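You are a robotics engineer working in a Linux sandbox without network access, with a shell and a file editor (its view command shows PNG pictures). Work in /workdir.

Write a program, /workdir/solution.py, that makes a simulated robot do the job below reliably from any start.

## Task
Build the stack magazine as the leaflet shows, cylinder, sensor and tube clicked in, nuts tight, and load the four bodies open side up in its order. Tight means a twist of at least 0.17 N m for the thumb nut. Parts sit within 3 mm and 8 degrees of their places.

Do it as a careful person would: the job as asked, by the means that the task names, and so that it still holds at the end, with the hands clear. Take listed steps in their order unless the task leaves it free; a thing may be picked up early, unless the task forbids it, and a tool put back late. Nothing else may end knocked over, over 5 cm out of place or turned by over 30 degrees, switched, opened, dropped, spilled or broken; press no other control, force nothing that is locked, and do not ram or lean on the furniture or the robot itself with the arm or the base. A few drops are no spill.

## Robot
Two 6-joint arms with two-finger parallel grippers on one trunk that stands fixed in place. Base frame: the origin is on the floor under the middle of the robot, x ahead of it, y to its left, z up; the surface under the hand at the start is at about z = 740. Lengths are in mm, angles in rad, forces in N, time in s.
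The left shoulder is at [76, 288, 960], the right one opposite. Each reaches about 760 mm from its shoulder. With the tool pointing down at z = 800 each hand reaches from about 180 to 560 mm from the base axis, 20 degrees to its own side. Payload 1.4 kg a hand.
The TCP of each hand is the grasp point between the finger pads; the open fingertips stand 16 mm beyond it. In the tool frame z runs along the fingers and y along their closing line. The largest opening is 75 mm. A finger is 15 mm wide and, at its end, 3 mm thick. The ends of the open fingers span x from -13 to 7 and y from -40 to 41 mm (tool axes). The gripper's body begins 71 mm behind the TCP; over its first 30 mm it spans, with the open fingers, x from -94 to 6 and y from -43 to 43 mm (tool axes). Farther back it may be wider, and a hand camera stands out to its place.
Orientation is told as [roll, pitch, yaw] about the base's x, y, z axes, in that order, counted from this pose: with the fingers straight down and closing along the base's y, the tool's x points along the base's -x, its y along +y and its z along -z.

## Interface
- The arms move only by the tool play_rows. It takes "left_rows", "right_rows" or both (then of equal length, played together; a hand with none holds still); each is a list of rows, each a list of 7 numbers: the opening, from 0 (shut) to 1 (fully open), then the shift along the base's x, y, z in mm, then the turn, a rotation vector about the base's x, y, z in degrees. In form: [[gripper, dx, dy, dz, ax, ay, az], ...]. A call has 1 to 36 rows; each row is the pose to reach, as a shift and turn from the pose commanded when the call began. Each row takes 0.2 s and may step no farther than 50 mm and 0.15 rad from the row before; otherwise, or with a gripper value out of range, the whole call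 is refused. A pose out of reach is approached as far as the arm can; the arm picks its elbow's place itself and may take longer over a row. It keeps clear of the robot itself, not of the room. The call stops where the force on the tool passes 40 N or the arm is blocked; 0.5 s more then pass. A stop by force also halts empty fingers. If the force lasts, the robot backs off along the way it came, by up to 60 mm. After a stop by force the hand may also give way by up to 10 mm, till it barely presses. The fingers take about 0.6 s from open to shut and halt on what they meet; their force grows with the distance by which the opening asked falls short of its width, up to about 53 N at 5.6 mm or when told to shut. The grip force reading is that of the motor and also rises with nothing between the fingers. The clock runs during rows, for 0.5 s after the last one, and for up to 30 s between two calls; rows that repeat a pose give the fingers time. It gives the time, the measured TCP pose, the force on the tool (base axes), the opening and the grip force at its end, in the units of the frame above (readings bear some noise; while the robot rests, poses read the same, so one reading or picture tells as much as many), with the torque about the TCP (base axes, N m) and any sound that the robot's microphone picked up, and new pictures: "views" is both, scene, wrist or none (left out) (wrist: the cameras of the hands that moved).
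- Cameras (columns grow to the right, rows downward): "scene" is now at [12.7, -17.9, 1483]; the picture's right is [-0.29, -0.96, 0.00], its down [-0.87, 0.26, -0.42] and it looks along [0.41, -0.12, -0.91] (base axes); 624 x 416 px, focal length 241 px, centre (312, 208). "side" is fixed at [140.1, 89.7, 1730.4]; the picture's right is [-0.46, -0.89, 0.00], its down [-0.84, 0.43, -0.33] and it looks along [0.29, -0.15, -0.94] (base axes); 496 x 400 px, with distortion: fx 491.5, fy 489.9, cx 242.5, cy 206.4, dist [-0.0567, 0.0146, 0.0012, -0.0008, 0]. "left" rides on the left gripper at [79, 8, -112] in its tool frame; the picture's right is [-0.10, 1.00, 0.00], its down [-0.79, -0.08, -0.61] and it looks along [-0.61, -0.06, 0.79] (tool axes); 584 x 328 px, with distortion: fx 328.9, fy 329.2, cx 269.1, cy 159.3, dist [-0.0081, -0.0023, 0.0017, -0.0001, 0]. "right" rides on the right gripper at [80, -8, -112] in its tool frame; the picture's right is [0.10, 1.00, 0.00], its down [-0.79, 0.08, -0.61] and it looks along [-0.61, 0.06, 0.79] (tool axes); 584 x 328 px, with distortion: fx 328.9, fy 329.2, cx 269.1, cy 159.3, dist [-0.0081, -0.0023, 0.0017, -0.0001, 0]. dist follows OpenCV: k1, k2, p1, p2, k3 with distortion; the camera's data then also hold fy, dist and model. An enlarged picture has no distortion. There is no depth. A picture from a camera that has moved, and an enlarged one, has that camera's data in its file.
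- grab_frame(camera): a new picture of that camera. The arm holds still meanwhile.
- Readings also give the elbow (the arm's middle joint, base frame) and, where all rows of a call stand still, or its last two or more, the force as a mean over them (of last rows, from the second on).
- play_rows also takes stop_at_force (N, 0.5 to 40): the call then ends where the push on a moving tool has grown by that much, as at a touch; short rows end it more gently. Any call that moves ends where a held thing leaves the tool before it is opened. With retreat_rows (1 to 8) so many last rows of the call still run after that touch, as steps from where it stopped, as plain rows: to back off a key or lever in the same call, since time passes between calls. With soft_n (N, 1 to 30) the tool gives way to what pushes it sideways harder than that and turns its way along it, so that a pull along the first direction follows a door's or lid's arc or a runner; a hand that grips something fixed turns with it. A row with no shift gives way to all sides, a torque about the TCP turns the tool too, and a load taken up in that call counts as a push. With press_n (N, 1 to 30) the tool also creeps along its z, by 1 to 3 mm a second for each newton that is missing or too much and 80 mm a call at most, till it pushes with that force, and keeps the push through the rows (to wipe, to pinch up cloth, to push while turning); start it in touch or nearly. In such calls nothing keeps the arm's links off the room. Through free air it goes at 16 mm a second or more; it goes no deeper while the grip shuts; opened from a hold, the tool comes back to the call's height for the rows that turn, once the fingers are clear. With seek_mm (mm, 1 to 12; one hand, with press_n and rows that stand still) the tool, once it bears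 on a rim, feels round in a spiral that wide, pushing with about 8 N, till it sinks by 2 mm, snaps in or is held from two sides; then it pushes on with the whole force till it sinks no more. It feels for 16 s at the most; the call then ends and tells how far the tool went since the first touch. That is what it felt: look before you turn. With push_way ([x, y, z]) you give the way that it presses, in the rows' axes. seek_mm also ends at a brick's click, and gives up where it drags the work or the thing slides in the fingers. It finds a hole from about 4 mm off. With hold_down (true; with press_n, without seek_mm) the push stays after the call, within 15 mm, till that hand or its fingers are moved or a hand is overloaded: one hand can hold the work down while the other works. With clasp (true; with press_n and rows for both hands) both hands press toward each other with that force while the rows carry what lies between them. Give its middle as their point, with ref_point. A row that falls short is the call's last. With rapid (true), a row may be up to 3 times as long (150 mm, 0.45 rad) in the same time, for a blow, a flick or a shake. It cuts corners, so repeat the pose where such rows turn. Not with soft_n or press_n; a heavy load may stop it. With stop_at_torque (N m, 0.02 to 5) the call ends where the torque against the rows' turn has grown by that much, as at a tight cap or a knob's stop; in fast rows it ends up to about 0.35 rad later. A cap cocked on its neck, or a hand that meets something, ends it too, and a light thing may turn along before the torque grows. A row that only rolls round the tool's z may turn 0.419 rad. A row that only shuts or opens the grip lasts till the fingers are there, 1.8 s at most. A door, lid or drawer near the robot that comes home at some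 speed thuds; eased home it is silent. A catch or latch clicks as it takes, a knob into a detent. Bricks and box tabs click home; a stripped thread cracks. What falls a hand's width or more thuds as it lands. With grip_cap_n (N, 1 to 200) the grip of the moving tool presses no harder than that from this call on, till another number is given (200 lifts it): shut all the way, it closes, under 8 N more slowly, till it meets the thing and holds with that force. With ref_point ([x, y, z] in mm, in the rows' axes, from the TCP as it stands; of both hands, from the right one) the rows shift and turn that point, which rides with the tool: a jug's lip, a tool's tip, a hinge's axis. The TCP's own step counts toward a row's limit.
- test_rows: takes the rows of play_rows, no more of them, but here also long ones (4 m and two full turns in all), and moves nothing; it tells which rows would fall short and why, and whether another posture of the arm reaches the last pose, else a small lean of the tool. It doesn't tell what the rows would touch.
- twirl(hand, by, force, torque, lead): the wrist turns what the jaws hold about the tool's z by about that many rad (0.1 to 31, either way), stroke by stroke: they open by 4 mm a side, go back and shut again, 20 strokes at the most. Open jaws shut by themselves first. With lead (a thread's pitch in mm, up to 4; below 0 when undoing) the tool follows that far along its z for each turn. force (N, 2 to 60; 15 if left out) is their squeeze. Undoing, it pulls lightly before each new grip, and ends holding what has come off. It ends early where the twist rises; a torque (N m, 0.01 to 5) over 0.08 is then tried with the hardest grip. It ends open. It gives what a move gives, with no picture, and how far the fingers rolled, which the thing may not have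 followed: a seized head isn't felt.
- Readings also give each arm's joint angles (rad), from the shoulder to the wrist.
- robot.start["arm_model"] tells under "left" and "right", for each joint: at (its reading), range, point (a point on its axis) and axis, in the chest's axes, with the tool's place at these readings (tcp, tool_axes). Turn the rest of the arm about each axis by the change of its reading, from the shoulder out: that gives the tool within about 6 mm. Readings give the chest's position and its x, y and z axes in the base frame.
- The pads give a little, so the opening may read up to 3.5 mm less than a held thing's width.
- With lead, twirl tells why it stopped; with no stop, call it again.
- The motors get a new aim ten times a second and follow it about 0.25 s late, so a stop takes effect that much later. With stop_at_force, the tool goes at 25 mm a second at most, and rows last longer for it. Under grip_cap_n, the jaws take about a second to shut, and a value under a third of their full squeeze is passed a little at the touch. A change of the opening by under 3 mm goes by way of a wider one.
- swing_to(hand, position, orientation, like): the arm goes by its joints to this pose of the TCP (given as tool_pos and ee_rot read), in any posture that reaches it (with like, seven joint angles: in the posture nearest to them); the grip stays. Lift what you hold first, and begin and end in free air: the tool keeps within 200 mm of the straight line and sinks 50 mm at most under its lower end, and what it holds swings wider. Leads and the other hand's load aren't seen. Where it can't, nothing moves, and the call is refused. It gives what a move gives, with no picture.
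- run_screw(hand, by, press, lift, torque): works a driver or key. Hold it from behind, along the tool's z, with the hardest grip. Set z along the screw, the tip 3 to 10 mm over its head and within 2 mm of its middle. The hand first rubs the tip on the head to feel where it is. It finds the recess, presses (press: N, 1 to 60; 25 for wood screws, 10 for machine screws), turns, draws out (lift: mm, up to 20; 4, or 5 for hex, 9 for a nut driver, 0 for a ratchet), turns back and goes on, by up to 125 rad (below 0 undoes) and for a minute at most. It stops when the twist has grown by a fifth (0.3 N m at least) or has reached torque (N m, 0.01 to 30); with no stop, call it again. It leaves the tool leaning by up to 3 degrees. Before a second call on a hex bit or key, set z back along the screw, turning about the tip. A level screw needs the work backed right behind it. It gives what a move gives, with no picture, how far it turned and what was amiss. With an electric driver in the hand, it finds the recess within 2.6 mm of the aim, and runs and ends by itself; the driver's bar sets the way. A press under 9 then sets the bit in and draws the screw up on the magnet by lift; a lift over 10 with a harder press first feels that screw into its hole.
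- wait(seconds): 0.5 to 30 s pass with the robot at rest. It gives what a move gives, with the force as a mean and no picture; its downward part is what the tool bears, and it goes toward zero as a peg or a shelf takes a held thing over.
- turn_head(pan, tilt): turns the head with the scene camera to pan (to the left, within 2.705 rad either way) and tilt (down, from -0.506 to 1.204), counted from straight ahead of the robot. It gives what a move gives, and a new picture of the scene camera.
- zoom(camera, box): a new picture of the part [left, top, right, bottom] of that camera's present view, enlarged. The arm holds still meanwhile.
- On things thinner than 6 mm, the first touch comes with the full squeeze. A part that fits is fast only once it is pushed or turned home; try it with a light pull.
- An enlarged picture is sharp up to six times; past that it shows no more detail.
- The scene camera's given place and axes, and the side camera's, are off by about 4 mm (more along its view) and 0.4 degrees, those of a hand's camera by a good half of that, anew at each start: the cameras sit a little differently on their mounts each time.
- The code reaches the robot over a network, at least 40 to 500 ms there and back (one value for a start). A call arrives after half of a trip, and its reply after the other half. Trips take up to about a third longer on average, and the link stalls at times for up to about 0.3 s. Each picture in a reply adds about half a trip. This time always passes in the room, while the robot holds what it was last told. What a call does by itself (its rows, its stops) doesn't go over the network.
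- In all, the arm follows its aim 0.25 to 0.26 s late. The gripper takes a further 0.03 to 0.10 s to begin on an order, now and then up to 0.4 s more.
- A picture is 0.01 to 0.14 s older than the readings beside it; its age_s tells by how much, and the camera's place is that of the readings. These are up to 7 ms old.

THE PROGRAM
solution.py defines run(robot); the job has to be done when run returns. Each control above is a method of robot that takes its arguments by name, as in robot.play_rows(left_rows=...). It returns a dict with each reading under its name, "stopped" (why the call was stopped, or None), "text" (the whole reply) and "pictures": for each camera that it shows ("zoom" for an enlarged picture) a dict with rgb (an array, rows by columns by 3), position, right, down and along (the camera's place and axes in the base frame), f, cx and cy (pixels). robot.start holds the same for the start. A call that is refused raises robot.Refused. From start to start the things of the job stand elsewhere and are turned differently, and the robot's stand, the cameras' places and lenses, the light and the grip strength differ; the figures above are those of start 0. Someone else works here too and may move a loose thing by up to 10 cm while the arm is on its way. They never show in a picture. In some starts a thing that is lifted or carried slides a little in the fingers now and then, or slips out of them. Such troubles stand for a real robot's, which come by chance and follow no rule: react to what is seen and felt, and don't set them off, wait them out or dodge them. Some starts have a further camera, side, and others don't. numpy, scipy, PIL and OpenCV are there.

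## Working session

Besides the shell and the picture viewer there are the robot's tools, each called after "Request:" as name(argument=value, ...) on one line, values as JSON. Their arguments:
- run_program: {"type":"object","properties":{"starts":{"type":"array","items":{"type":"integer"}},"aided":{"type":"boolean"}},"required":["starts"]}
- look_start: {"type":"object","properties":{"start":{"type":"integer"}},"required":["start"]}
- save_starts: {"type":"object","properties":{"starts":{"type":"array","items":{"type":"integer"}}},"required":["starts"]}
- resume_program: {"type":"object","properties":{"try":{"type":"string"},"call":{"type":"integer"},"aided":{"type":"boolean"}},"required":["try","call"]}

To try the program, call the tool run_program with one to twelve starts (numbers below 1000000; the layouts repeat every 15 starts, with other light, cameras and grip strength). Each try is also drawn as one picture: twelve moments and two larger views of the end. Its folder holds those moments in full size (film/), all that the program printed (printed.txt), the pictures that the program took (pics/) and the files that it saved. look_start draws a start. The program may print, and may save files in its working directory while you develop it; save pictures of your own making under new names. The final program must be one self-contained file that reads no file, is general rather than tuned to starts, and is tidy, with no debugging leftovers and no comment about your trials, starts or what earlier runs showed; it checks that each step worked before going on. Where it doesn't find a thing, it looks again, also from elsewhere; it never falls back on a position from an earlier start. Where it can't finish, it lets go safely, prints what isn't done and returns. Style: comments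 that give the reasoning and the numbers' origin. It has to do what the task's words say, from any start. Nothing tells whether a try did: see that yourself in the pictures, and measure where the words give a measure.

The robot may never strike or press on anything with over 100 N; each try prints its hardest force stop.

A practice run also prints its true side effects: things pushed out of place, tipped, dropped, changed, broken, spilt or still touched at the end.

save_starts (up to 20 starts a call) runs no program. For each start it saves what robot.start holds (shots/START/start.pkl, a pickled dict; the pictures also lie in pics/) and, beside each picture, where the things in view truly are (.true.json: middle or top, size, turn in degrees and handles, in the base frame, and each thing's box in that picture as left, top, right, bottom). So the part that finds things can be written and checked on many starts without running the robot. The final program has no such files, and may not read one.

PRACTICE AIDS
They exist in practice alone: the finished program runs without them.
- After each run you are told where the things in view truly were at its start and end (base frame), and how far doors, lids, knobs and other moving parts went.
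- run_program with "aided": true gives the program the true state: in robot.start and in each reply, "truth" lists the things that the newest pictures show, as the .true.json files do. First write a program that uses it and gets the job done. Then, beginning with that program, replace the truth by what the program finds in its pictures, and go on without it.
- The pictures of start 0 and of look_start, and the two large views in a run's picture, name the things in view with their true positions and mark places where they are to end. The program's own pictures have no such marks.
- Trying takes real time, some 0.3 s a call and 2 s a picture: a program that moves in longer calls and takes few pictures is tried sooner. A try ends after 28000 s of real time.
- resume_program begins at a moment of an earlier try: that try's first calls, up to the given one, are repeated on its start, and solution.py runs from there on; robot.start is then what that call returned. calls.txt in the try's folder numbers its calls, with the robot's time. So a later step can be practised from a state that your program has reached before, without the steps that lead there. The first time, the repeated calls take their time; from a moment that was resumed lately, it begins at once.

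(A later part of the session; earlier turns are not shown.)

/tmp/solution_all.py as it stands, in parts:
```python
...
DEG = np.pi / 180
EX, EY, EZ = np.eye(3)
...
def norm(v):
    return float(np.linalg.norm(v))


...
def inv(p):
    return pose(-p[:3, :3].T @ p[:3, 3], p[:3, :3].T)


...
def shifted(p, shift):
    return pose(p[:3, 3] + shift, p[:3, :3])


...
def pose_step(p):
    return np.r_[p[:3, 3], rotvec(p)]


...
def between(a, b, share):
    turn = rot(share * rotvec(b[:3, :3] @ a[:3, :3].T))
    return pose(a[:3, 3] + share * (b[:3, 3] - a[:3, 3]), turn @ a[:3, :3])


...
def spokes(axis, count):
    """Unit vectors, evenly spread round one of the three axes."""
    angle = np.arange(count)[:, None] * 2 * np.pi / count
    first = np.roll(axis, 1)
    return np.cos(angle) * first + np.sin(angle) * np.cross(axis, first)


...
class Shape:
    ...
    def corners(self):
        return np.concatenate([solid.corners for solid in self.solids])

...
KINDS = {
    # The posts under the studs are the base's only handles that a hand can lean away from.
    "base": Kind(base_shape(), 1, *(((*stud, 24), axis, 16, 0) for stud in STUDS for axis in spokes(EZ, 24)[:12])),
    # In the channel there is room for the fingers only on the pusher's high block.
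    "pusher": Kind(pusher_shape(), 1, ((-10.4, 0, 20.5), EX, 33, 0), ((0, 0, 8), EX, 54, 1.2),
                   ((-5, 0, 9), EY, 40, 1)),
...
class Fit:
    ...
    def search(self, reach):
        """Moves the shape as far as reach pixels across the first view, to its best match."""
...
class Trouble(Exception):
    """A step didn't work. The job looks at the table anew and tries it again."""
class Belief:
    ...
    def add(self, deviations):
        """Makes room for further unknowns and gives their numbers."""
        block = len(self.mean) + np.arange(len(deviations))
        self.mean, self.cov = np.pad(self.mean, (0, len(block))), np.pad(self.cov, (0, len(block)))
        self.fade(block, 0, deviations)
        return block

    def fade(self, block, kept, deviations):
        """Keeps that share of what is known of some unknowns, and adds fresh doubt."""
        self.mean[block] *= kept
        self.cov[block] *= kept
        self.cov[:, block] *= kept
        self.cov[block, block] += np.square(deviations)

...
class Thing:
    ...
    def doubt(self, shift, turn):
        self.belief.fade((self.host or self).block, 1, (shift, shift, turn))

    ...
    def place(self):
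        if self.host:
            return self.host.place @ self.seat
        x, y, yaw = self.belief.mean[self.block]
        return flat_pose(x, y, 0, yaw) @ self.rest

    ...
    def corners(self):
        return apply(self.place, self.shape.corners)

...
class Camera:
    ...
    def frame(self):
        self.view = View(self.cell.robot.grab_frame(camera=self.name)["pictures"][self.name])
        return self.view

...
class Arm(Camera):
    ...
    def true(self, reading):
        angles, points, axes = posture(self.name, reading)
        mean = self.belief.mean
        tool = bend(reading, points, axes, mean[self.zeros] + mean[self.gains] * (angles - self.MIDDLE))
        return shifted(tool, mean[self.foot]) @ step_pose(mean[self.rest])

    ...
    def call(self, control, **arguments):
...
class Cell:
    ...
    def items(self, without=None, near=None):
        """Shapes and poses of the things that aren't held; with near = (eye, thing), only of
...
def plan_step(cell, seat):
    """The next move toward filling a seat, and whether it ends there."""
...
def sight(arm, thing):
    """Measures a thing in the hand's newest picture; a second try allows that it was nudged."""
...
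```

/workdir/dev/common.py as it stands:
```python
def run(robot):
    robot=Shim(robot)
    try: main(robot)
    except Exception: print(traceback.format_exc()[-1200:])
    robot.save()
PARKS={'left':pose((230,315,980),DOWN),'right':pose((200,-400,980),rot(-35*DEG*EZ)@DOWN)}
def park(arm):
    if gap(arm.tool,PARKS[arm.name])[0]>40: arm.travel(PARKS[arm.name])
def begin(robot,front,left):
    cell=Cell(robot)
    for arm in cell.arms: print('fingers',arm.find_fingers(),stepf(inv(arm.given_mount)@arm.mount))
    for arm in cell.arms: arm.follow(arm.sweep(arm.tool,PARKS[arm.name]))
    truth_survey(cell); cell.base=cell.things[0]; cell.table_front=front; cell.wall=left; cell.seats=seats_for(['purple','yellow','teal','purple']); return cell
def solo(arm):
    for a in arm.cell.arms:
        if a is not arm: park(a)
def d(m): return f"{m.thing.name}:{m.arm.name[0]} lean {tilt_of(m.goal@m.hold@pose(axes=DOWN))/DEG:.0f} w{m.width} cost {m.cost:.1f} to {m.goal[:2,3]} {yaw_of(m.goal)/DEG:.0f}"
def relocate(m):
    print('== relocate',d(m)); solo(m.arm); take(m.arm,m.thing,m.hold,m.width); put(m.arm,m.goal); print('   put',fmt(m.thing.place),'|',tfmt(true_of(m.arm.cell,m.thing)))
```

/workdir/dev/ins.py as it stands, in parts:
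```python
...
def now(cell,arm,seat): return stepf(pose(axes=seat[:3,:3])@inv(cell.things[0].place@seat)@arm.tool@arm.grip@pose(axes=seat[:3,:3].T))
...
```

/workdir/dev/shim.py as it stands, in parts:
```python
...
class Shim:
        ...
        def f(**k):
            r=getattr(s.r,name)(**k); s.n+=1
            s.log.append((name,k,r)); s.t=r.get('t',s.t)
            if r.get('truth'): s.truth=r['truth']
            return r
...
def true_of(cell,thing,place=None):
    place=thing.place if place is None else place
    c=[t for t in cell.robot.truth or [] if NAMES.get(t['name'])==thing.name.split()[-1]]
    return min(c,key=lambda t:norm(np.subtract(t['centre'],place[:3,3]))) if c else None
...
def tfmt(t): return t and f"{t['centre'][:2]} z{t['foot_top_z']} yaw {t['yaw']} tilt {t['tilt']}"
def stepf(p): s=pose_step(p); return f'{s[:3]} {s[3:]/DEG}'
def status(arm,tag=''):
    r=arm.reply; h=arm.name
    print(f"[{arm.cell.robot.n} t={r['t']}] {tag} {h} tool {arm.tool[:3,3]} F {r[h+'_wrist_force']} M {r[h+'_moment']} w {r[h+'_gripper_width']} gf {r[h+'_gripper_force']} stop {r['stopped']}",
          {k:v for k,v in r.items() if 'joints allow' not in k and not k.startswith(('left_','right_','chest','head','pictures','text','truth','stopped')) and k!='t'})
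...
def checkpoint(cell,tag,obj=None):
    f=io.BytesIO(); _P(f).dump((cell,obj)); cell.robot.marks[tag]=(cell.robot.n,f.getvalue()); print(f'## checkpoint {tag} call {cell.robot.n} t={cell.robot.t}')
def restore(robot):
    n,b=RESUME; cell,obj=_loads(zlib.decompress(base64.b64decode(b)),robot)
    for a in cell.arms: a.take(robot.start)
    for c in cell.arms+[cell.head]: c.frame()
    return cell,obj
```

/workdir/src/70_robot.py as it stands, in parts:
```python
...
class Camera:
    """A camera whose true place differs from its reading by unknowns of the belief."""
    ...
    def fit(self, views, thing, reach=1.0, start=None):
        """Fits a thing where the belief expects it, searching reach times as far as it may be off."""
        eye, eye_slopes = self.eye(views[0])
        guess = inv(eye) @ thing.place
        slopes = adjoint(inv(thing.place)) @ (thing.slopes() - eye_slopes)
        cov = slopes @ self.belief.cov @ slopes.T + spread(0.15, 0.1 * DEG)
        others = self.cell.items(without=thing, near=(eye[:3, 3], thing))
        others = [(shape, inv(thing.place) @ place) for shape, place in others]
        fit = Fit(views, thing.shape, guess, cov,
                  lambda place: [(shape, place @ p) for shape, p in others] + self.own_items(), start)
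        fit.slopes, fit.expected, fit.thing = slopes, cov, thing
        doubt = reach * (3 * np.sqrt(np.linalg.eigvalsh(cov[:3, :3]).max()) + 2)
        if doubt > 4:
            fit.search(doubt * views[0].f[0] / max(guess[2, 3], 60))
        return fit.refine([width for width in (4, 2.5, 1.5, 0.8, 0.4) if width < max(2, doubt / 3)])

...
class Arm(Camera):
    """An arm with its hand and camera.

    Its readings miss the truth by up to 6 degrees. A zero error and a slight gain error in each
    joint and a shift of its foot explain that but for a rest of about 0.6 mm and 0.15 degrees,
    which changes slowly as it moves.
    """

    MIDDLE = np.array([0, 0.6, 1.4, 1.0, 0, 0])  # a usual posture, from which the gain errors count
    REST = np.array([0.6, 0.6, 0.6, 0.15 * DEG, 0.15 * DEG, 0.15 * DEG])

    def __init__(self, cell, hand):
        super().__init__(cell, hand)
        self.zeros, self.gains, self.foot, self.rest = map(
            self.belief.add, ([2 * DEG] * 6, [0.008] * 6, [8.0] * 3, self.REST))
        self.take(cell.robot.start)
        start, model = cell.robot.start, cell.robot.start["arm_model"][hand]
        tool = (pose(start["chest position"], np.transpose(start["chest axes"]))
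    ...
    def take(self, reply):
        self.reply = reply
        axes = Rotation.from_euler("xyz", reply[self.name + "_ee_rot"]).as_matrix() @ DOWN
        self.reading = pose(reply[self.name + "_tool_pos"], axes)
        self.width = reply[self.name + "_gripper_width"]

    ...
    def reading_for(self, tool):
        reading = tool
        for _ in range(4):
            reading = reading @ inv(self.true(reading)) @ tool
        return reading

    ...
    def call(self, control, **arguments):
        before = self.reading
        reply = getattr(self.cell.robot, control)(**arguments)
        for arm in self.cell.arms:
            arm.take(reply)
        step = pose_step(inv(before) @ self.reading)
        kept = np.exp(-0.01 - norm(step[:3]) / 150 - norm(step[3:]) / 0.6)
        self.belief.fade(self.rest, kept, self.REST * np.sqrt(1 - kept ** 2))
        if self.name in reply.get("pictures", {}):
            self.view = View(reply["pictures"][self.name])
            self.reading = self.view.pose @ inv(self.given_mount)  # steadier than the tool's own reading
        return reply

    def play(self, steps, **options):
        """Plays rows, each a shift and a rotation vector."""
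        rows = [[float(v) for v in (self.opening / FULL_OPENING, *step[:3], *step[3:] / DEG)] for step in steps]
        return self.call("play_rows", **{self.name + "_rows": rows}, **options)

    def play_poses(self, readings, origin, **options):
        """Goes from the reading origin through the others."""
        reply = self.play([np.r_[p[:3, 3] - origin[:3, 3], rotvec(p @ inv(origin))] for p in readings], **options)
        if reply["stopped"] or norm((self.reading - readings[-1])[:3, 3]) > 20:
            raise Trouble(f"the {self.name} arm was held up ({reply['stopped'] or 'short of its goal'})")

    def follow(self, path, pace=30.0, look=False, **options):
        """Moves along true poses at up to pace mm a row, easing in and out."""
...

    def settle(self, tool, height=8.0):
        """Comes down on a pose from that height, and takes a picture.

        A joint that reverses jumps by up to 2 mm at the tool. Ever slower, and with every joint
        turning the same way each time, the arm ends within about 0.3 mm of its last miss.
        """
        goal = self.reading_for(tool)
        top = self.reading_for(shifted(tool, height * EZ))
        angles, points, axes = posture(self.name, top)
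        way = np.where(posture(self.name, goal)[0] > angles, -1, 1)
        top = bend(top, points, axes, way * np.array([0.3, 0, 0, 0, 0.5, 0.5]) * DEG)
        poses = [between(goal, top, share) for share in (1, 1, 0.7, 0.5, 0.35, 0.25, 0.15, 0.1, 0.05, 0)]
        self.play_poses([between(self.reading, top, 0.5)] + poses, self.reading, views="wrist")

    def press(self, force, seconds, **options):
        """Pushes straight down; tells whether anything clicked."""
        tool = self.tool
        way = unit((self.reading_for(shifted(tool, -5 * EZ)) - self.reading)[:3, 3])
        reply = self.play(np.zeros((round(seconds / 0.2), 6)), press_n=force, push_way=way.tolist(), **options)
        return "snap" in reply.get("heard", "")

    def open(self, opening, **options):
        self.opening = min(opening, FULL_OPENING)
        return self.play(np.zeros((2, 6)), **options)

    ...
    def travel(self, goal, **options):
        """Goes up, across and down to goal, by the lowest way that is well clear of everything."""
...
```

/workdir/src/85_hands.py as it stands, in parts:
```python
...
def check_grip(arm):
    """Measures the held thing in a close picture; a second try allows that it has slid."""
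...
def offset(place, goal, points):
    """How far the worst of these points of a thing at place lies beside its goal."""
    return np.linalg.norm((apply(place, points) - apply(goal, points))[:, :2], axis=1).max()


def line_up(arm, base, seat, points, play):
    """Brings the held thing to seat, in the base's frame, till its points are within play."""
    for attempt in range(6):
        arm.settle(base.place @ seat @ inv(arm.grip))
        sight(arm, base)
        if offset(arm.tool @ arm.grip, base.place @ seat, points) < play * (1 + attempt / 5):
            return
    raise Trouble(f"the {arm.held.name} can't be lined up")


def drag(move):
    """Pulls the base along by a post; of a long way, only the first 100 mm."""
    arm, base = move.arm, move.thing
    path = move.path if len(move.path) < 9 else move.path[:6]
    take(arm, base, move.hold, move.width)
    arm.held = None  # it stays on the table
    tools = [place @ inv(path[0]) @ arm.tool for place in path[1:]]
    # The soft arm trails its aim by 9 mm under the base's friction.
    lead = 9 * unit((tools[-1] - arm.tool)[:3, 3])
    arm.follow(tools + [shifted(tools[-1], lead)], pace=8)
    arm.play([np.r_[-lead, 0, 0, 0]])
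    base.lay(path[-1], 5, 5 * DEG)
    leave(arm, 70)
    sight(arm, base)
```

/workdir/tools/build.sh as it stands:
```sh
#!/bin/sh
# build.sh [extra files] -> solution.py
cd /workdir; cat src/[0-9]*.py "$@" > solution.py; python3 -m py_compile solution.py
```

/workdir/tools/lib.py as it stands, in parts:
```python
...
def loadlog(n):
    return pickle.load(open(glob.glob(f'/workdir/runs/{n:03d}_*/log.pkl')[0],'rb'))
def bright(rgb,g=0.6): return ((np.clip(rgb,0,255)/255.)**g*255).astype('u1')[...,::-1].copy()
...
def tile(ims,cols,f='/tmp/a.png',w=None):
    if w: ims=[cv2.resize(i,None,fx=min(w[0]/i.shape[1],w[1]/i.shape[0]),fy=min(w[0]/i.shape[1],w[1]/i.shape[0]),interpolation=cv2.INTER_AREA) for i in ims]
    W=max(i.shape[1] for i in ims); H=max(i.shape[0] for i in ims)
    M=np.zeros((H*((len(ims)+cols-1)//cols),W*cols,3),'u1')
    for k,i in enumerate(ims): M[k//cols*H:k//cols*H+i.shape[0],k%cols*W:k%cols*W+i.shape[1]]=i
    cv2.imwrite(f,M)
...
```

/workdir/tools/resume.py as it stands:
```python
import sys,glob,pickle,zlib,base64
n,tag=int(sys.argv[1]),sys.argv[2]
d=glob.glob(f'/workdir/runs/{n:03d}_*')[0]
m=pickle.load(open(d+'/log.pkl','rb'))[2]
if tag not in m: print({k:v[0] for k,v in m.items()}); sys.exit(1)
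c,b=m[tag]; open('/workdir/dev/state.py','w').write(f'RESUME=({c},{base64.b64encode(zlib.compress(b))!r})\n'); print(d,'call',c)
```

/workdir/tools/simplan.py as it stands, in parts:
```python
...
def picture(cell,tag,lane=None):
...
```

```bash
cd /workdir
python3 - <<'E'
import re
p='/workdir/src/70_robot.py'; s=open(p).read()
s=s.replace('''    joint and a shift of its foot explain that but for a rest of about 0.6 mm and 0.15 degrees,
    which changes slowly as it moves.
''','''    joint and a shift of its foot explain that but for a rest of about 0.8 mm and 0.15 degrees,
    which is new after each move (backlash, mostly) and four times as large while it presses.
''')
s=s.replace("REST = np.array([0.6, 0.6, 0.6,","REST = np.array([0.8, 0.8, 0.6,")
s=s.replace('''        before = self.reading
        reply = getattr(self.cell.robot, control)(**arguments)
        for arm in self.cell.arms:
            arm.take(reply)
        step = pose_step(inv(before) @ self.reading)
        kept = np.exp(-0.01 - norm(step[:3]) / 150 - norm(step[3:]) / 0.6)
        self.belief.fade(self.rest, kept, self.REST * np.sqrt(1 - kept ** 2))
''','''        reply = getattr(self.cell.robot, control)(**arguments)
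        for arm in self.cell.arms:
            arm.take(reply)
        self.belief.fade(self.rest, 0, self.REST)
''')
s=s.replace('''        if doubt > 4:
            fit.search(doubt * views[0].f[0] / max(guess[2, 3], 60))
''','''        fit.search(doubt * views[0].f[0] / max(guess[2, 3], 60))
''')
open(p,'w').write(s)
E
cat > dev/e6.py <<'E'
def circle(arm,shift,radii,per=5,**o):
    """rows: shift (list per row, true frame) plus circles"""
    tool=arm.tool; k=np.arange(len(radii))*2*np.pi/per
    poses=[arm.reading_for(shifted(t,r*np.array([np.cos(a),np.sin(a),0]))) for t,r,a in zip(shift,radii,k)]
    arm.play_poses(poses,arm.reading,**o)
def settle3(arm,tool):
    circle(arm,[shifted(tool,z*EZ) for z in np.r_[np.linspace(6,0,10),0,0]],np.r_[2,np.linspace(3.5,0,10),0],views='wrist')
def main(robot):
    cell,(arm,thing,S,seat)=restore(robot); base=cell.base; rng=np.random.default_rng(1)
    def goal(h,off): return base.place@shifted(S,np.r_[off,h])@inv(arm.grip)
    for amp,off in [(a,o) for o in ((0,0),(0,1.5),(0,-1.5),(1.5,0),(0,2.5),(-2,-2)) for a in (0,2.5)]:
        for g in (1,1):
            settle3(arm,between(arm.tool,goal(seat.depth+3,off),g)); sight(arm,base); m=(arm.tool-goal(seat.depth+3,off))[:3,3]
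        t=between(arm.tool,goal(seat.depth+3,off),0.5)
        zs=np.r_[np.linspace(0,-5.5,25),-6.5,-7.5,-8,-8]; radii=np.r_[amp/2,np.full(22,amp),amp*.7,amp*.4,0,0,0,0]
        circle(arm,[shifted(t,z*EZ) for z in zs],radii,views='wrist'); F=arm.reply['right_wrist_force']
        arm.belief.fade(arm.rest,0,3*arm.REST); base.doubt(.5,.3*DEG); sight(arm,base)
        print('RES amp',amp,'off',off,'miss',m,'->',now(cell,arm,S),F,arm.reply.get('heard'))
        arm.follow([shifted(arm.tool,10*EZ)],pace=5)
Camera.fit=_fit
E
tools/build.sh dev/shim.py dev/state.py dev/common.py dev/ins.py dev/e6.py
```

```text
(no output)
```

Request:
resume_program(try="runs/018_start1", call=78, aided=false)

```text
start 1: the program ran to its end; ended at 412 s after 51 calls; force stops 0; side effects: mg sensor is still touched; picture: runs/022_start1/film.png
truly, at the start (base frame, mm): magazine base middle [501.0, 109.0, 771.0], turned 85.0 degrees; pusher block middle [329.0, 312.0, 751.0], turned 146.0 degrees; tube bridge middle [305.0, 72.0, 747.0], turned -5.0 degrees; wide-bore cylinder body middle [498.0, -380.0, 752.0], turned -73.0 degrees; wide-bore cylinder body middle [323.0, -239.0, 752.0], turned 119.0 degrees; wide-bore cylinder body middle [390.0, -364.0, 752.0], turned -37.0 degrees; wide-bore cylinder body middle [367.0, -158.0, 752.0], turned -22.0 degrees; feed cylinder middle [464.0, 302.0, 756.0], turned -22.0 degrees; light sensor middle [381.0, 206.0, 761.0], turned 57.0 degrees; thumb nut middle [315.0, 228.0, 746.0], turned -33.0 degrees; thumb nut middle [315.0, -47.0, 746.0], turned 121.0 degrees; stack tube middle [449.0, -138.0, 782.0], turned 127.0 degrees; magazine leaflet middle [738.0, 90.0, 873.0], turned -97.0 degrees
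truly, at the end (base frame, mm): magazine base middle [389.0, 89.0, 771.0], turned 50.0 degrees; pusher block middle [392.0, 91.0, 763.0], turned 51.0 degrees; tube bridge middle [321.0, -392.0, 747.0], turned -160.0 degrees; wide-bore cylinder body middle [498.0, -380.0, 752.0], turned -73.0 degrees; wide-bore cylinder body middle [323.0, -239.0, 752.0], turned 119.0 degrees; wide-bore cylinder body middle [390.0, -364.0, 752.0], turned -37.0 degrees; wide-bore cylinder body middle [367.0, -158.0, 752.0], turned -22.0 degrees; feed cylinder middle [430.0, 139.0, 774.0], turned 51.0 degrees; light sensor middle [291.0, 41.0, 781.0], turned 51.0 degrees; thumb nut middle [315.0, 228.0, 746.0], turned -33.0 degrees; thumb nut middle [315.0, -47.0, 746.0], turned 121.0 degrees; stack tube middle [449.0, -138.0, 782.0], turned 127.0 degrees; magazine leaflet middle [738.0, 90.0, 873.0], turned -97.0 degrees
RES amp 0 off (0, 0) miss [ 0.21 -0.66 -0.82] -> [ 0.38 -0.99  4.49] [-0.31 -0.    0.01] [-1.4, -1.6, 1.9] None
RES amp 2.5 off (0, 0) miss [ 0.    0.58 -0.75] -> [2.9  0.67 6.42] [ 0.17 -0.67 -0.06] [-2.4, -2.7, 4.3] None
RES amp 0 off (0, 1.5) miss [0.16 0.08 0.09] -> [0.75 1.37 6.26] [ 0.11 -0.18  0.1 ] [1.0, 0.0, 6.8] None
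RES amp 2.5 off (0, 1.5) miss [-0.62 -0.89 -0.12] -> [3.43 1.74 6.39] [-0.21 -0.7  -0.14] [1.9, 0.7, 7.1] None
RES amp 0 off (0, -1.5) miss [ 0.83  0.21 -0.25] -> [ 0.38 -1.29  3.08] [-0.04  0.04  0.03] [0.8, 0.1, 1.2] None
RES amp 2.5 off (0, -1.5) miss [0.53 0.74 0.92] -> [ 0.39 -0.52  3.27] [-0.07 -0.22  0.02] [-0.2, -1.5, 0.5] None
RES amp 0 off (1.5, 0) miss [-0.34 -0.42 -0.03] -> [ 0.7  -0.05  5.29] [-0.24  0.23  0.21] [-1.0, -1.5, 4.5] None
RES amp 2.5 off (1.5, 0) miss [-0.87  0.41  0.22] -> [5.01 0.33 6.43] [-0.02 -0.75  0.13] [-1.3, -2.5, 5.1] None
RES amp 0 off (0, 2.5) miss [-0.45 -0.36 -0.47] -> [0.58 2.72 6.25] [ 0.05 -0.14 -0.2 ] [0.1, -0.9, 4.5] None
RES amp 2.5 off (0, 2.5) miss [-0.14 -0.47  0.38] -> [3.26 2.36 6.43] [-0.11 -0.58 -0.08] [-0.6, -1.0, 5.4] None
RES amp 0 off (-2, -2) miss [ 0.83 -0.09 -0.73] -> [-1.14 -1.96  5.78] [-0.06 -0.05 -0.01] [-1.1, -0.9, 3.8] None
RES amp 2.5 off (-2, -2) miss [ 1.12  0.19 -0.29] -> [-0.39 -1.23  3.69] [ 0.09 -0.34  0.05] [-2.1, -1.5, 0.7] None
```

```bash
cd /workdir
export OMP_NUM_THREADS=1; cat > /tmp/v.py <<'E'
exec(open('/workdir/tools/lib.py').read())
import json
seen={}
for f in sorted(glob.glob('/workdir/shots/*/pics/*.true.json')):
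    d=json.load(open(f))
    for t in (d if isinstance(d,list) else d.get('things',d)):
        seen.setdefault(t['name'],set()).add(str((t.get('size'),t.get('foot_top_z'))))
for k,v in seen.items(): print(k,list(v)[:4])
print(t)
for n,k in KINDS.items(): print(n,np.ptp(k.shape.corners,axis=0),k.shape.corners.min(0))
E
python3 /tmp/v.py; sed -n 1,200p tools/params.py | head -120
```

```text
magazine base ['([244.0, 140.0, 63.0], [740.0, 803.0])']
pusher block ['([54.0, 40.0, 22.0], [740.0, 762.0])']
tube bridge ['([56.0, 140.0, 14.0], [740.0, 754.0])']
wide-bore cylinder body ['([40.0, 40.0, 25.0], [740.0, 765.0])']
feed cylinder ['([95.0, 22.0, 32.0], [740.0, 772.0])']
light sensor ['([24.0, 16.0, 42.0], [740.0, 782.0])']
thumb nut ['([22.0, 21.0, 12.0], [740.0, 752.0])']
stack tube ['([48.0, 48.0, 84.0], [740.0, 824.0])']
magazine leaflet ['([420.0, 193.0, 265.0], [740.0, 1005.0])']
{'name': 'stack tube', 'centre': [592.0, -146.0, 782.0], 'size': [48.0, 48.0, 84.0], 'yaw': 140.0, 'tilt': 0, 'foot_top_z': [740.0, 824.0], 'box': [202, 160, 224, 188]}
base [242.8 138.6  61. ] [-121.4  -69.3    1. ]
pusher [53.5 39.6 21.3] [-26.7 -19.8   0.3]
cylinder [94.4 21.5 31.4] [-47.3  -10.75   0.4 ]
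sensor [23.4 16.  41.2] [-11.7  -8.3   0.4]
bridge [ 55.7 139.8  13.7] [-27.85 -69.9    0.2 ]
nut [21.7 21.7 11.7] [-10.85 -10.85   0.2 ]
tube [48. 48. 84.] [-24. -24.   0.]
purple body [40.  40.  24.7] [-20.  -20.    0.2]
yellow body [40.  40.  24.7] [-20.  -20.    0.2]
teal body [40.  40.  24.7] [-20.  -20.    0.2]
# parametric models for measuring
def pbase_shape(p):
    s=Shape(3.0); g=lambda *k:[p[x] for x in k]
    t,fl=g('t','floor')
    s.box((-p['X'],p['X']),(-p['Y'],p['Y']),(0,t),'metal')
    s.box((p['sx0'],p['sx1']),(-p['sy'],p['sy']),(t,fl),'metal')
    for k in (-1,1):
        y=sorted((k*p['wi'],k*p['wo']))
        s.box((p['hx0'],p['hx1']),y,(fl,p['hz']),'black')
        s.box((p['lx0'],p['hx0']),y,(fl,p['lz']),'black')
        s.rod((p['px'],k*p['py'],t),p['pz']-t,p['pr'],'metal')
        s.rod((p['px'],k*p['py'],p['pz']),p['stz']-p['pz'],p['str'],'metal')
    s.box((p['ex0'],p['ex1']),(-p['ey'],p['ey']),(fl,p['ez']),'black')
    s.box((p['bx0'],p['bx1']),(-p['wi'],p['wi']),(fl,p['bz']),'black')
    s.box((p['qx0'],p['qx1']),(-p['qy'],p['qy']),(fl,p['qz']),'metal')
    pocket(s,(p['cx0'],p['cx1']),(-p['cy'],p['cy']),p['qz'],p['cz'],p['cw'],p['cc'],p['cd'])
    pocket(s,(p['nx0'],p['nx1']),(p['ny0'],p['ny1']),t,p['nz'],p['nw'],p['cc'],p['cd'])
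    s.box((p['ax0'],p['ax1']),(p['ay0'],p['ay1']),(t,t+0.05),'label')
    return s
def pocket(s,x,y,z0,z1,w,c,d):
    for axis,span,ends in ((0,x,y),(1,(y[0]-w,y[1]+w),x)):
        for e,k in zip(ends,(-1,1)):
            s.prism([(e,z0),(e+k*w,z0),(e+k*w,z1),(e+k*c,z1),(e,z1-d)],*span,'black',axis)
BASE=dict(t=6,floor=8,sx0=-122,sx1=121,sy=29,wi=21,wo=29,hx0=-75,hx1=37,hz=35,lx0=-122,lz=14,px=-47,py=55,pz=36,pr=8,stz=61,str=3,
  ex0=-122,ex1=-116,ey=21,ez=15,bx0=32,bx1=37,bz=20,qx0=38,qx1=121,qy=15,qz=13,cx0=42,cx1=116,cy=11.5,cz=19,cw=4,cc=1.5,cd=2,
  nx0=-112,nx1=-87,ny0=38,ny1=55,nz=13,nw=4,ax0=26,ax1=96,ay0=-56,ay1=-40)
def dataset(runs,name):
    out=[]
    for run in runs:
        s,log=pickle.load(open(glob.glob(f'/workdir/runs/{run}/log.pkl')[0],'rb'))
        last=s
        for n,k,r in log:
            if 'left_tool_pos' in r: last=r
            if n=='grab_frame' and k['camera']!='scene':
                h=k['camera']; what=r.get('what') or (run.startswith('004') and [t for t in r['truth'] if 'base' in t['name']] or [None])[0]
                cur=None
                if what and name in what['name']:
                    c=[t for t in r['truth'] if t['name']==what['name']]
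                    if c: what=min(c,key=lambda t:norm(np.subtract(t['centre'],what['centre'])))
                    cur=dict(views=[View(r['pictures'][h])],hand=h,truth=truth_pose(what),width=last[h+'_gripper_width'],run=run,last=last,
                      mount=inv(pose(s['arm_model'][h]['tcp']+np.array([0,0,960.]),np.array(s['arm_model'][h]['tool_axes']).T))@View(s['pictures'][h]).pose)
                    out.append(cur)
            if n=='zoom' and k['camera']!='scene' and cur: cur['views'].append(View(r['pictures']['zoom']))
    return out
def finger_shape(k):
    s=Shape(2.0)
    s.prism([(0,16),(3*k,16),(32*k,-58),(0,-58)],-9,8,'finger',0)
    s.prism([(-9,16),(-9,-58),(-70,-58)],*sorted((0,12*k)),'finger',1)
    return s
FING={k:finger_shape(k) for k in (-1,1)}
PALM=Shape(5); PALM.box((-104,10),(-70,70),(-85,-57),'finger')
def hand_items(mount,width):
    T=inv(mount)
    return [(FING[k],T@pose((0,k*width/2,0))) for k in (-1,1)]+[(PALM,T)]
def hand_prior(d,place,shift=6,turn=4*DEG):
    A=adjoint(inv(place)@inv(d['mount'])@pose((-20,0,-80)))
    return A@spread(shift,turn)@A.T
def bundle(D,make,P,widths,fixed=(),psig=2.0,oth=None,quiet=False):
    keys=[k for k in P if k not in fixed]; P=dict(P); P0=dict(P); n=len(keys)
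    for width in widths:
        sh=make(P); per=[]
        for k in keys:
            for e in (1e-3,-1e-3):
                s2=make({**P,k:P[k]+e})
                if len(s2.points)==len(sh.points) and [b[4] for b in s2.barrels]==[b[4] for b in sh.barrels]: break
            per.append((s2,e))
        H=np.eye(n)/psig**2; g=np.array([P0[k]-P[k] for k in keys])/psig**2; back=[]; sup=[]
        for d in D:
            o=oth(d) if oth else hand_items(d['mount'],d['width'])
            guess=inv(d['views'][0].pose)@d['truth']
            f=Fit(d['views'],sh,guess,d.get('cov',None) if 'cov' in d else hand_prior(d,guess),lambda p:o,start=d['place']).refine([width]); d['place']=f.place; d['support']=f.support; sup.append(f.support)
            if f.support<0.45: continue
            eye=inv(f.place)[:3,3]; base=sh.edges(eye)[0]; dP=np.stack([(s2.edges(eye)[0]-base)/e for s2,e in per],-1)
            A=[];r=[];w=[]
            for p in f.probes:
                px=p.view.project(apply(f.place,p.local)); band=np.maximum(width*p.scale,0.8)
                gap,st=p.misses(px,band); J=p.slopes(f.place)
                A.append(np.c_[J,np.einsum('ni,nik->nk',J[:,:3],dP[p.index])]); r.append(gap)
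                w.append(p.weight*st/(st+6)/(1+(gap/(.7*band))**2)**2/(0.09+(0.15*p.scale)**2)/6)
            A,r,w=map(np.concatenate,(A,r,w)); M=A.T@(A*w[:,None]); b=A.T@(r*w); M[:6,:6]+=f.prior; b[:6]-=f.prior@pose_step(inv(guess)@f.place)
            K=np.linalg.solve(M[:6,:6],M[:6,6:]); H+=M[6:,6:]-M[6:,:6]@K; g+=b[6:]-K.T@b[:6]; back.append((d,K))
        st=np.linalg.solve(H,g)
        for d,K in back: d['place']=d['place']@step_pose(-K@st)
        for k,x in zip(keys,st): P[k]+=x
        if not quiet: print(width,'support',np.round(np.mean(sup),3),len(back),'max step',keys[np.abs(st).argmax()],np.abs(st).max().round(2),flush=True)
    sd=np.sqrt(np.diag(np.linalg.inv(H)))
    print(', '.join(f'{k}={P[k]:.2f}'+(f'(+-{s:.1f})' if s>0.15 else '') for k,s in zip(keys,sd)))
    return P
def ppusher_shape(p):
    s=Shape(1.5); e=p['e']
    s.box((-27+e,p['x']),(-20+e,20-e),(0,p['h']),'white'); s.box((p['x'],p['x1']),(-p['y'],p['y']),(0,p['z']),'white'); s.bore((p['hx'],0,p['hz']),p['z']-p['hz'],p['hr'],'hole'); return s
PUSHER=dict(e=0,x=7,z=12,hx=17,hz=3,hr=4.5,h=22,x1=27,y=20)
def pbridge_shape(p):
    s=Shape(2.5); X,Y,c,d=p['X'],p['Y'],p['c'],p['d']
    s.prism([(X,Y-d),(X-c,Y),(c-X,Y),(-X,Y-d),(-X,d-Y),(c-X,-Y),(X-c,-Y),(X,d-Y)],0,p['h'],'black')
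    s.bore((0,0,p['z']),p['h']-p['z'],p['R'],'black'); s.bore((0,0,0),p['z']+0.1,p['r'],'black')
    for k in (-1,1): s.bore((0,k*p['hy'],0),p['h'],p['hr'],'black')
    return s
BRIDGE=dict(X=28,Y=70,c=8,d=8,h=14,z=4,R=24.4,r=22,hy=58,hr=3.7)
def cyl_shape(p):
    s=Shape(1.5); w=p['w']
    for x0,x1 in ((-24.5+p['e'],-24.5+p['b']),(47.5-p['b'],47.5-p['e'])):
        s.box((x0,x1),(-w,w),(0,p['h']),'metal')
    for x in (11.5-p['fx'],11.5+p['fx']):
        s.rod((x,0,p['h']),p['fz']-p['h'],p['fr'],'metal'); s.rod((x,0,p['fz']),p['top']-p['fz'],p['br'],'blue'); s.bore((x,0,p['fz']),p['top']-p['fz'],p['bi'],'hole')
    s.rod((-24.5+p['b'],0,p['az']),72-2*p['b'],p['r'],'metal',EX)
    s.rod((p['k1'],0,p['az']),-24.5-p['k1'],p['rr'],'metal',EX)
    s.box((p['k0'],p['k1']),(-p['ky'],p['ky']),(p['kz0'],p['kz1']),'brass')
    s.rod(((p['k0']+p['k1'])/2,0,p['pz']),p['kz0']-p['pz'],p['pr'],'metal')
    return s
CYL=dict(w=11,e=0,b=14,h=22,fx=29,fz=29.5,fr=4.6,top=32,br=4.6,bi=2.8,az=11,r=9,k0=-47.5,k1=-39.5,rr=2.8,ky=4.5,kz0=7,kz1=15,pz=1,pr=3)
def psensor_shape(p,side=-1):
    s=Shape(1.2)
    s.box((-p['X'],p['X']),(-p['Y'],p['Y']),(0,p['h']),'yellow'); s.rod((0,0,p['h']),p['top']-p['h'],p['r'],'metal')
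    s.box((-p['wx'],p['wx']),sorted((side*p['Y'],side*(p['Y']+p['wt']))),(p['w0'],p['w1']),'red'); return s
SENSOR=dict(X=12,Y=8,h=34,top=42,r=4,wx=6,w0=14,w1=28,wt=0.3)
def ptube_shape(p):
    s=Shape(2.0,clear=True); s.rod((0,0,0),p['h'],p['R'],'blue'); s.bore((0,0,0),p['h'],p['r'],'blue'); s.barrels.append((np.zeros(3),EZ,p['h'],p['r'],s.count(p['h']))); return s
TUBE=dict(h=84,R=24,r=22)
def pnut_shape(p):
```

```bash
cd /workdir; python3 - <<'E'
p='/workdir/src/70_robot.py'; s=open(p).read()
a=s.index("    def settle(self"); b=s.index("    def press(self")
s=s[:a]+'''    def settle(self, tool):
        """Comes down on a pose from 9 mm above it, and takes a picture.

        A joint sticks till its aim is about 2 mm off at the tool. A shrinking circle leaves every
        joint in the middle of that band, so the arm ends within about 0.4 mm of its usual miss.
        """
        heights = np.r_[5, np.linspace(9, 7, 8), 5.5, 4, 2.5, 1.3, 0.4, 0]
        radii = np.r_[1.5, np.linspace(3, 0, 8), np.zeros(6)]
        way = radii[:, None] * np.resize(spokes(EZ, 5), (len(radii), 3)) + np.outer(heights, EZ)
        self.play_poses([self.reading_for(shifted(tool, step)) for step in way], self.reading, views="wrist")

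'''+s[b:]
s=s.replace('''        reply = self.play(np.zeros((round(seconds / 0.2), 6)), press_n=force, push_way=way.tolist(), **options)
''','''        reply = self.play(np.zeros((round(seconds / 0.2), 6)), press_n=force, push_way=way.tolist(), **options)
        self.belief.fade(self.rest, 0, 4 * self.REST)
''')
open(p,'w').write(s)
p='/workdir/src/85_hands.py'; s=open(p).read()
a=s.index("def line_up("); b=s.index("def drag(")
s=s[:a]+'''def line_up(arm, base, seat, points, play):
    """Brings the held thing to seat, in the base's frame, and gives the tool's best pose to aim at.

    Each move ends a little off at random, so later misses are only corrected in part.
    """
    aim = base.place @ seat @ inv(arm.grip)
    for attempt in range(1, 7):
        arm.settle(aim)
        sight(arm, base)
        miss = offset(arm.tool @ arm.grip, base.place @ seat, points)
        aim = between(arm.tool, base.place @ seat @ inv(arm.grip), max(1 / attempt, (miss - 1) / max(miss, 1)))
        if miss < play * (0.7 + 0.3 * attempt):
            return aim
    raise Trouble(f"the {arm.held.name} can't be lined up")


'''+s[b:]
open(p,'w').write(s)
E
cat > dev/e6.py <<'E'
def rep(arm): print('     ',{k:v for k,v in arm.reply.items() if not k.startswith(('left_','right_','chest','head','pictures','text','truth'))})
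def main(robot):
    cell,_=restore(robot); base=cell.base; seat=cell.seats[4]
    m,end=plan_step(cell,seat); print(d(m)); arm,thing=m.arm,m.thing; solo(arm); S=inv(base.place)@m.goal
    take(arm,thing,m.hold,m.width); status(arm,'took')
    arm.travel(shifted(base.place@S,(seat.depth+12)*EZ)@inv(arm.grip),look=True); check_grip(arm); sight(arm,base)
    aim=line_up(arm,base,shifted(S,(seat.depth+3)*EZ),np.zeros((1,3)),0.6)
    print('lined',now(cell,arm,S)); checkpoint(cell,'nut lined',(arm,thing,S,seat))
    arm.follow([aim,shifted(aim,-6*EZ)],pace=1,look=True); sight(arm,base); print('down',now(cell,arm,S)); status(arm); print(tfmt(true_of(cell,thing,base.place@S)))
    c=arm.press(5,2,views='wrist'); sight(arm,base); print('press',now(cell,arm,S)); status(arm); print(tfmt(true_of(cell,thing,base.place@S)))
    checkpoint(cell,'nut on',(arm,thing,S,seat)); check_grip(arm)
E
python3 tools/resume.py 18 "bridge done"; tools/build.sh dev/shim.py dev/state.py dev/common.py dev/ins.py dev/e6.py
```

```text
/workdir/runs/018_start1 call 97
```

Request:
resume_program(try="runs/018_start1", call=97, aided=true)

```text
start 1: the program ran to its end; ended at 313 s after 15 calls; force stops 0; side effects: mg nut0 is still touched; picture: runs/023_start1/film.png
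truly, at the start (base frame, mm): magazine base middle [501.0, 109.0, 771.0], turned 85.0 degrees; pusher block middle [329.0, 312.0, 751.0], turned 146.0 degrees; tube bridge middle [305.0, 72.0, 747.0], turned -5.0 degrees; wide-bore cylinder body middle [498.0, -380.0, 752.0], turned -73.0 degrees; wide-bore cylinder body middle [323.0, -239.0, 752.0], turned 119.0 degrees; wide-bore cylinder body middle [390.0, -364.0, 752.0], turned -37.0 degrees; wide-bore cylinder body middle [367.0, -158.0, 752.0], turned -22.0 degrees; feed cylinder middle [464.0, 302.0, 756.0], turned -22.0 degrees; light sensor middle [381.0, 206.0, 761.0], turned 57.0 degrees; thumb nut middle [315.0, 228.0, 746.0], turned -33.0 degrees; thumb nut middle [315.0, -47.0, 746.0], turned 121.0 degrees; stack tube middle [449.0, -138.0, 782.0], turned 127.0 degrees; magazine leaflet middle [738.0, 90.0, 873.0], turned -97.0 degrees
truly, at the end (base frame, mm): magazine base middle [389.0, 89.0, 771.0], turned 50.0 degrees; pusher block middle [392.0, 91.0, 763.0], turned 51.0 degrees; tube bridge middle [361.0, 55.0, 785.0], turned 50.0 degrees; wide-bore cylinder body middle [498.0, -380.0, 752.0], turned -73.0 degrees; wide-bore cylinder body middle [323.0, -239.0, 752.0], turned 119.0 degrees; wide-bore cylinder body middle [390.0, -364.0, 752.0], turned -37.0 degrees; wide-bore cylinder body middle [367.0, -158.0, 752.0], turned -22.0 degrees; feed cylinder middle [430.0, 139.0, 774.0], turned 50.0 degrees; light sensor middle [298.0, 37.0, 765.0], turned 50.0 degrees; thumb nut middle [316.0, 92.0, 804.0], turned 50.0 degrees; thumb nut middle [315.0, -47.0, 746.0], turned 121.0 degrees; stack tube middle [449.0, -138.0, 782.0], turned 127.0 degrees; magazine leaflet middle [738.0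, 90.0, 873.0], turned -97.0 degrees
nut:l lean 0 w22 cost 0.2 to [314.92  92.  ] 50
    [103] fit left nut sup 0.93 len 74 innov [-2.22  0.65 -0.32] [0.01 0.   0.02]
    [104] fit left nut sup 0.62 len 47 innov [-0.85  0.46 -0.43] [-0.    0.01 -0.  ]
[105 t=292.1] took left tool [313.09 230.47 757.88] F [0.9, 0.0, 1.8] M [0.0, 0.01, 0.0] w 20.6 gf 58.0 stop None {}
    [107] held nut doubt 1 sup 0.70 len 42 change [-0.26  0.01 -0.14] [-0.01 -0.01 -0.  ] sd [0.55 0.29 0.71]
    [107] fit left base sup 0.80 len 287 innov [-1.44 -0.47 -0.03] [-0.    0.06 -0.39]
    [108] fit left base sup 0.82 len 282 innov [-0.23 -0.06  0.13] [-0.02  0.12  0.03]
    [109] fit left base sup 0.83 len 278 innov [-0.18 -0.04  0.04] [-0.02  0.1  -0.02]
lined [ 0.21 -0.62  5.56] [ 0.15 -0.01  0.26]
## checkpoint nut lined call 109 t=305.7
    [110] fit left base sup 0.85 len 280 innov [-0.47  0.27  0.07] [ 0.    0.11 -0.03]
down [ 0.28 -0.35 -0.23] [-0.39 -0.08 -0.1 ]
[110 t=308.6]  left tool [314.22  90.98 817.99] F [-1.4, -0.2, 0.2] M [0.03, 0.0, 0.02] w 20.6 gf 57.7 stop None {}
[316.0, 91.0] z[800.0, 812.0] yaw 50.0 tilt 0
    [111] fit left base sup 0.88 len 282 innov [-0.35  0.25 -0.67] [ 0.07  0.45 -0.24]
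press [-0.2  -0.04 -2.94] [-0.33 -0.43  0.08]
[111 t=311.9]  left tool [313.63  90.73 815.28] F [-2.2, 1.8, 5.4] M [0.15, -0.01, -0.02] w 20.6 gf 57.9 stop None {}
[316.0, 92.0] z[798.0, 810.0] yaw 50.0 tilt 0
## checkpoint nut on call 111 t=311.9
    [112] held nut doubt 1 sup 0.58 len 35 change [ 0.09 -0.03  0.07] [0.   0.07 0.  ] sd [0.53 0.3  0.7 ]
```

```bash
cd /workdir; cat > dev/e6.py <<'E'
def rep(arm): print('     ',{k:v for k,v in arm.reply.items() if not k.startswith(('left_','right_','chest','head','pictures','text','truth'))})
def main(robot):
    cell,(arm,thing,S,seat)=restore(robot); base=cell.base
    for k in range(3):
        arm.call('twirl',hand=arm.name,by=12.6,lead=1.0,torque=0.25); rep(arm); status(arm); print(arm.reply['left_joint angles'])
        arm.frame(); base.doubt(3,2*DEG); held=arm.held; arm.held=None; sight(arm,base); print(stepf(inv(base.place@S)@arm.tool@arm.grip)); arm.held=held
        print(tfmt(true_of(cell,thing,base.place@S)),tfmt(true_of(cell,base)))
E
python3 tools/resume.py 23 "nut on"; tools/build.sh dev/shim.py dev/state.py dev/common.py dev/ins.py dev/e6.py
```

```text
/workdir/runs/023_start1 call 111
```

Request:
resume_program(try="runs/023_start1", call=111, aided=true)

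```text
start 1: the program ran to its end; ended at 526 s after 9 calls; force stops 0; side effects: mg bridge is still touched; picture: runs/024_start1/film.png
truly, at the start (base frame, mm): magazine base middle [501.0, 109.0, 771.0], turned 85.0 degrees; pusher block middle [329.0, 312.0, 751.0], turned 146.0 degrees; tube bridge middle [305.0, 72.0, 747.0], turned -5.0 degrees; wide-bore cylinder body middle [498.0, -380.0, 752.0], turned -73.0 degrees; wide-bore cylinder body middle [323.0, -239.0, 752.0], turned 119.0 degrees; wide-bore cylinder body middle [390.0, -364.0, 752.0], turned -37.0 degrees; wide-bore cylinder body middle [367.0, -158.0, 752.0], turned -22.0 degrees; feed cylinder middle [464.0, 302.0, 756.0], turned -22.0 degrees; light sensor middle [381.0, 206.0, 761.0], turned 57.0 degrees; thumb nut middle [315.0, 228.0, 746.0], turned -33.0 degrees; thumb nut middle [315.0, -47.0, 746.0], turned 121.0 degrees; stack tube middle [449.0, -138.0, 782.0], turned 127.0 degrees; magazine leaflet middle [738.0, 90.0, 873.0], turned -97.0 degrees
truly, at the end (base frame, mm): magazine base middle [389.0, 88.0, 771.0], turned 51.0 degrees; pusher block middle [392.0, 91.0, 763.0], turned 51.0 degrees; tube bridge middle [361.0, 53.0, 785.0], turned 51.0 degrees; wide-bore cylinder body middle [498.0, -380.0, 752.0], turned -73.0 degrees; wide-bore cylinder body middle [323.0, -239.0, 752.0], turned 119.0 degrees; wide-bore cylinder body middle [390.0, -364.0, 752.0], turned -37.0 degrees; wide-bore cylinder body middle [367.0, -158.0, 752.0], turned -22.0 degrees; feed cylinder middle [430.0, 138.0, 774.0], turned 51.0 degrees; light sensor middle [299.0, 35.0, 765.0], turned 51.0 degrees; thumb nut middle [316.0, 90.0, 803.0], turned 76.0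 degrees; thumb nut middle [315.0, -47.0, 746.0], turned 121.0 degrees; stack tube middle [449.0, -138.0, 782.0], turned 127.0 degrees; magazine leaflet middle [738.0, 90.0, 873.0], turned -97.0 degrees
      {'stopped': None, 't': 375.5, 'fingers rolled': 3.299, 'strokes': 4}
[115 t=375.5]  left tool [315.66  90.54 811.49] F [-0.7, 0.3, 0.4] M [-0.05, -0.01, -0.01] w 75.0 gf 0.0 stop None {'fingers rolled': 3.299, 'strokes': 4}
[0.827, 0.335, 0.0, 2.154, 0.611, 1.553, -2.049]
    [116] fit left base sup 0.79 len 112 innov [-1.09 -0.58 -0.1 ] [ 0.04 -0.01 -0.01]
[ 0.26 -0.16 -6.69] [ -1.13   0.31 166.37]
[316.0, 91.0] z[797.0, 809.0] yaw -137.0 tilt 0 [389.0, 89.0] z[740.0, 803.0] yaw 50.0 tilt 0
      {'stopped': None, 't': 448.9, 'fingers rolled': 0.454, 'strokes': 3}
[117 t=448.9]  left tool [313.2   87.36 811.61] F [0.4, 0.5, -0.2] M [0.01, 0.01, -0.02] w 75.3 gf 0.0 stop None {'fingers rolled': 0.454, 'strokes': 3}
[0.841, 0.333, 0.0, 2.154, 0.611, 1.557, -2.053]
    [118] fit left base sup 0.75 len 101 innov [-0.44 -0.45 -0.04] [ 0.03 -0.01  0.27]
[-3.06  0.32 -6.62] [ -1.43   0.4  165.05]
[316.0, 91.0] z[797.0, 809.0] yaw -163.0 tilt 0 [389.0, 89.0] z[740.0, 803.0] yaw 51.0 tilt 0
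      {'stopped': None, 't': 526.1, 'fingers rolled': 2.129, 'strokes': 3}
[119 t=526.1]  left tool [312.8   88.73 810.1 ] F [0.5, -1.4, 1.1] M [-0.07, 0.04, 0.0] w 75.3 gf 0.0 stop None {'fingers rolled': 2.129, 'strokes': 3}
[0.86, 0.396, 0.0, 2.073, 0.641, 1.573, -1.635]
    [120] fit left base sup 0.49 len 73 innov [ 0.76 -0.32  0.25] [-0.01 -0.    0.18]
[-2.7   1.66 -8.38] [   2.88   -0.26 -172.32]
[316.0, 90.0] z[797.0, 809.0] yaw 76.0 tilt 0 [389.0, 88.0] z[740.0, 803.0] yaw 51.0 tilt 0
```

```bash
cd /workdir; export OMP_NUM_THREADS=1; cat > /tmp/v.py <<'E'
exec(open('/workdir/tools/lib.py').read())
start,log,marks=loadlog(24)
ims=[]
for n,k,r in log:
    if n=='twirl': print([l for l in r['text'].split('\n') if not l.startswith(('left_','right_','chest','head'))], [x for x in r.keys() if not x.startswith(('left_','right_','chest','head'))])
    if n=='grab_frame' and k['camera']=='left': ims.append(bright(r['pictures']['left']['rgb']))
tile(ims,2)
E
python3 /tmp/v.py
```

```text
['t: 375.5', 'fingers rolled: 3.299', 'strokes: 4'] ['stopped', 'text', 't', 'fingers rolled', 'strokes', 'truth', 'pictures']
['t: 448.9', 'fingers rolled: 0.454', 'strokes: 3'] ['stopped', 'text', 't', 'fingers rolled', 'strokes', 'truth', 'pictures']
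['t: 526.1', 'fingers rolled: 2.129', 'strokes: 3'] ['stopped', 'text', 't', 'fingers rolled', 'strokes', 'truth', 'pictures']
```

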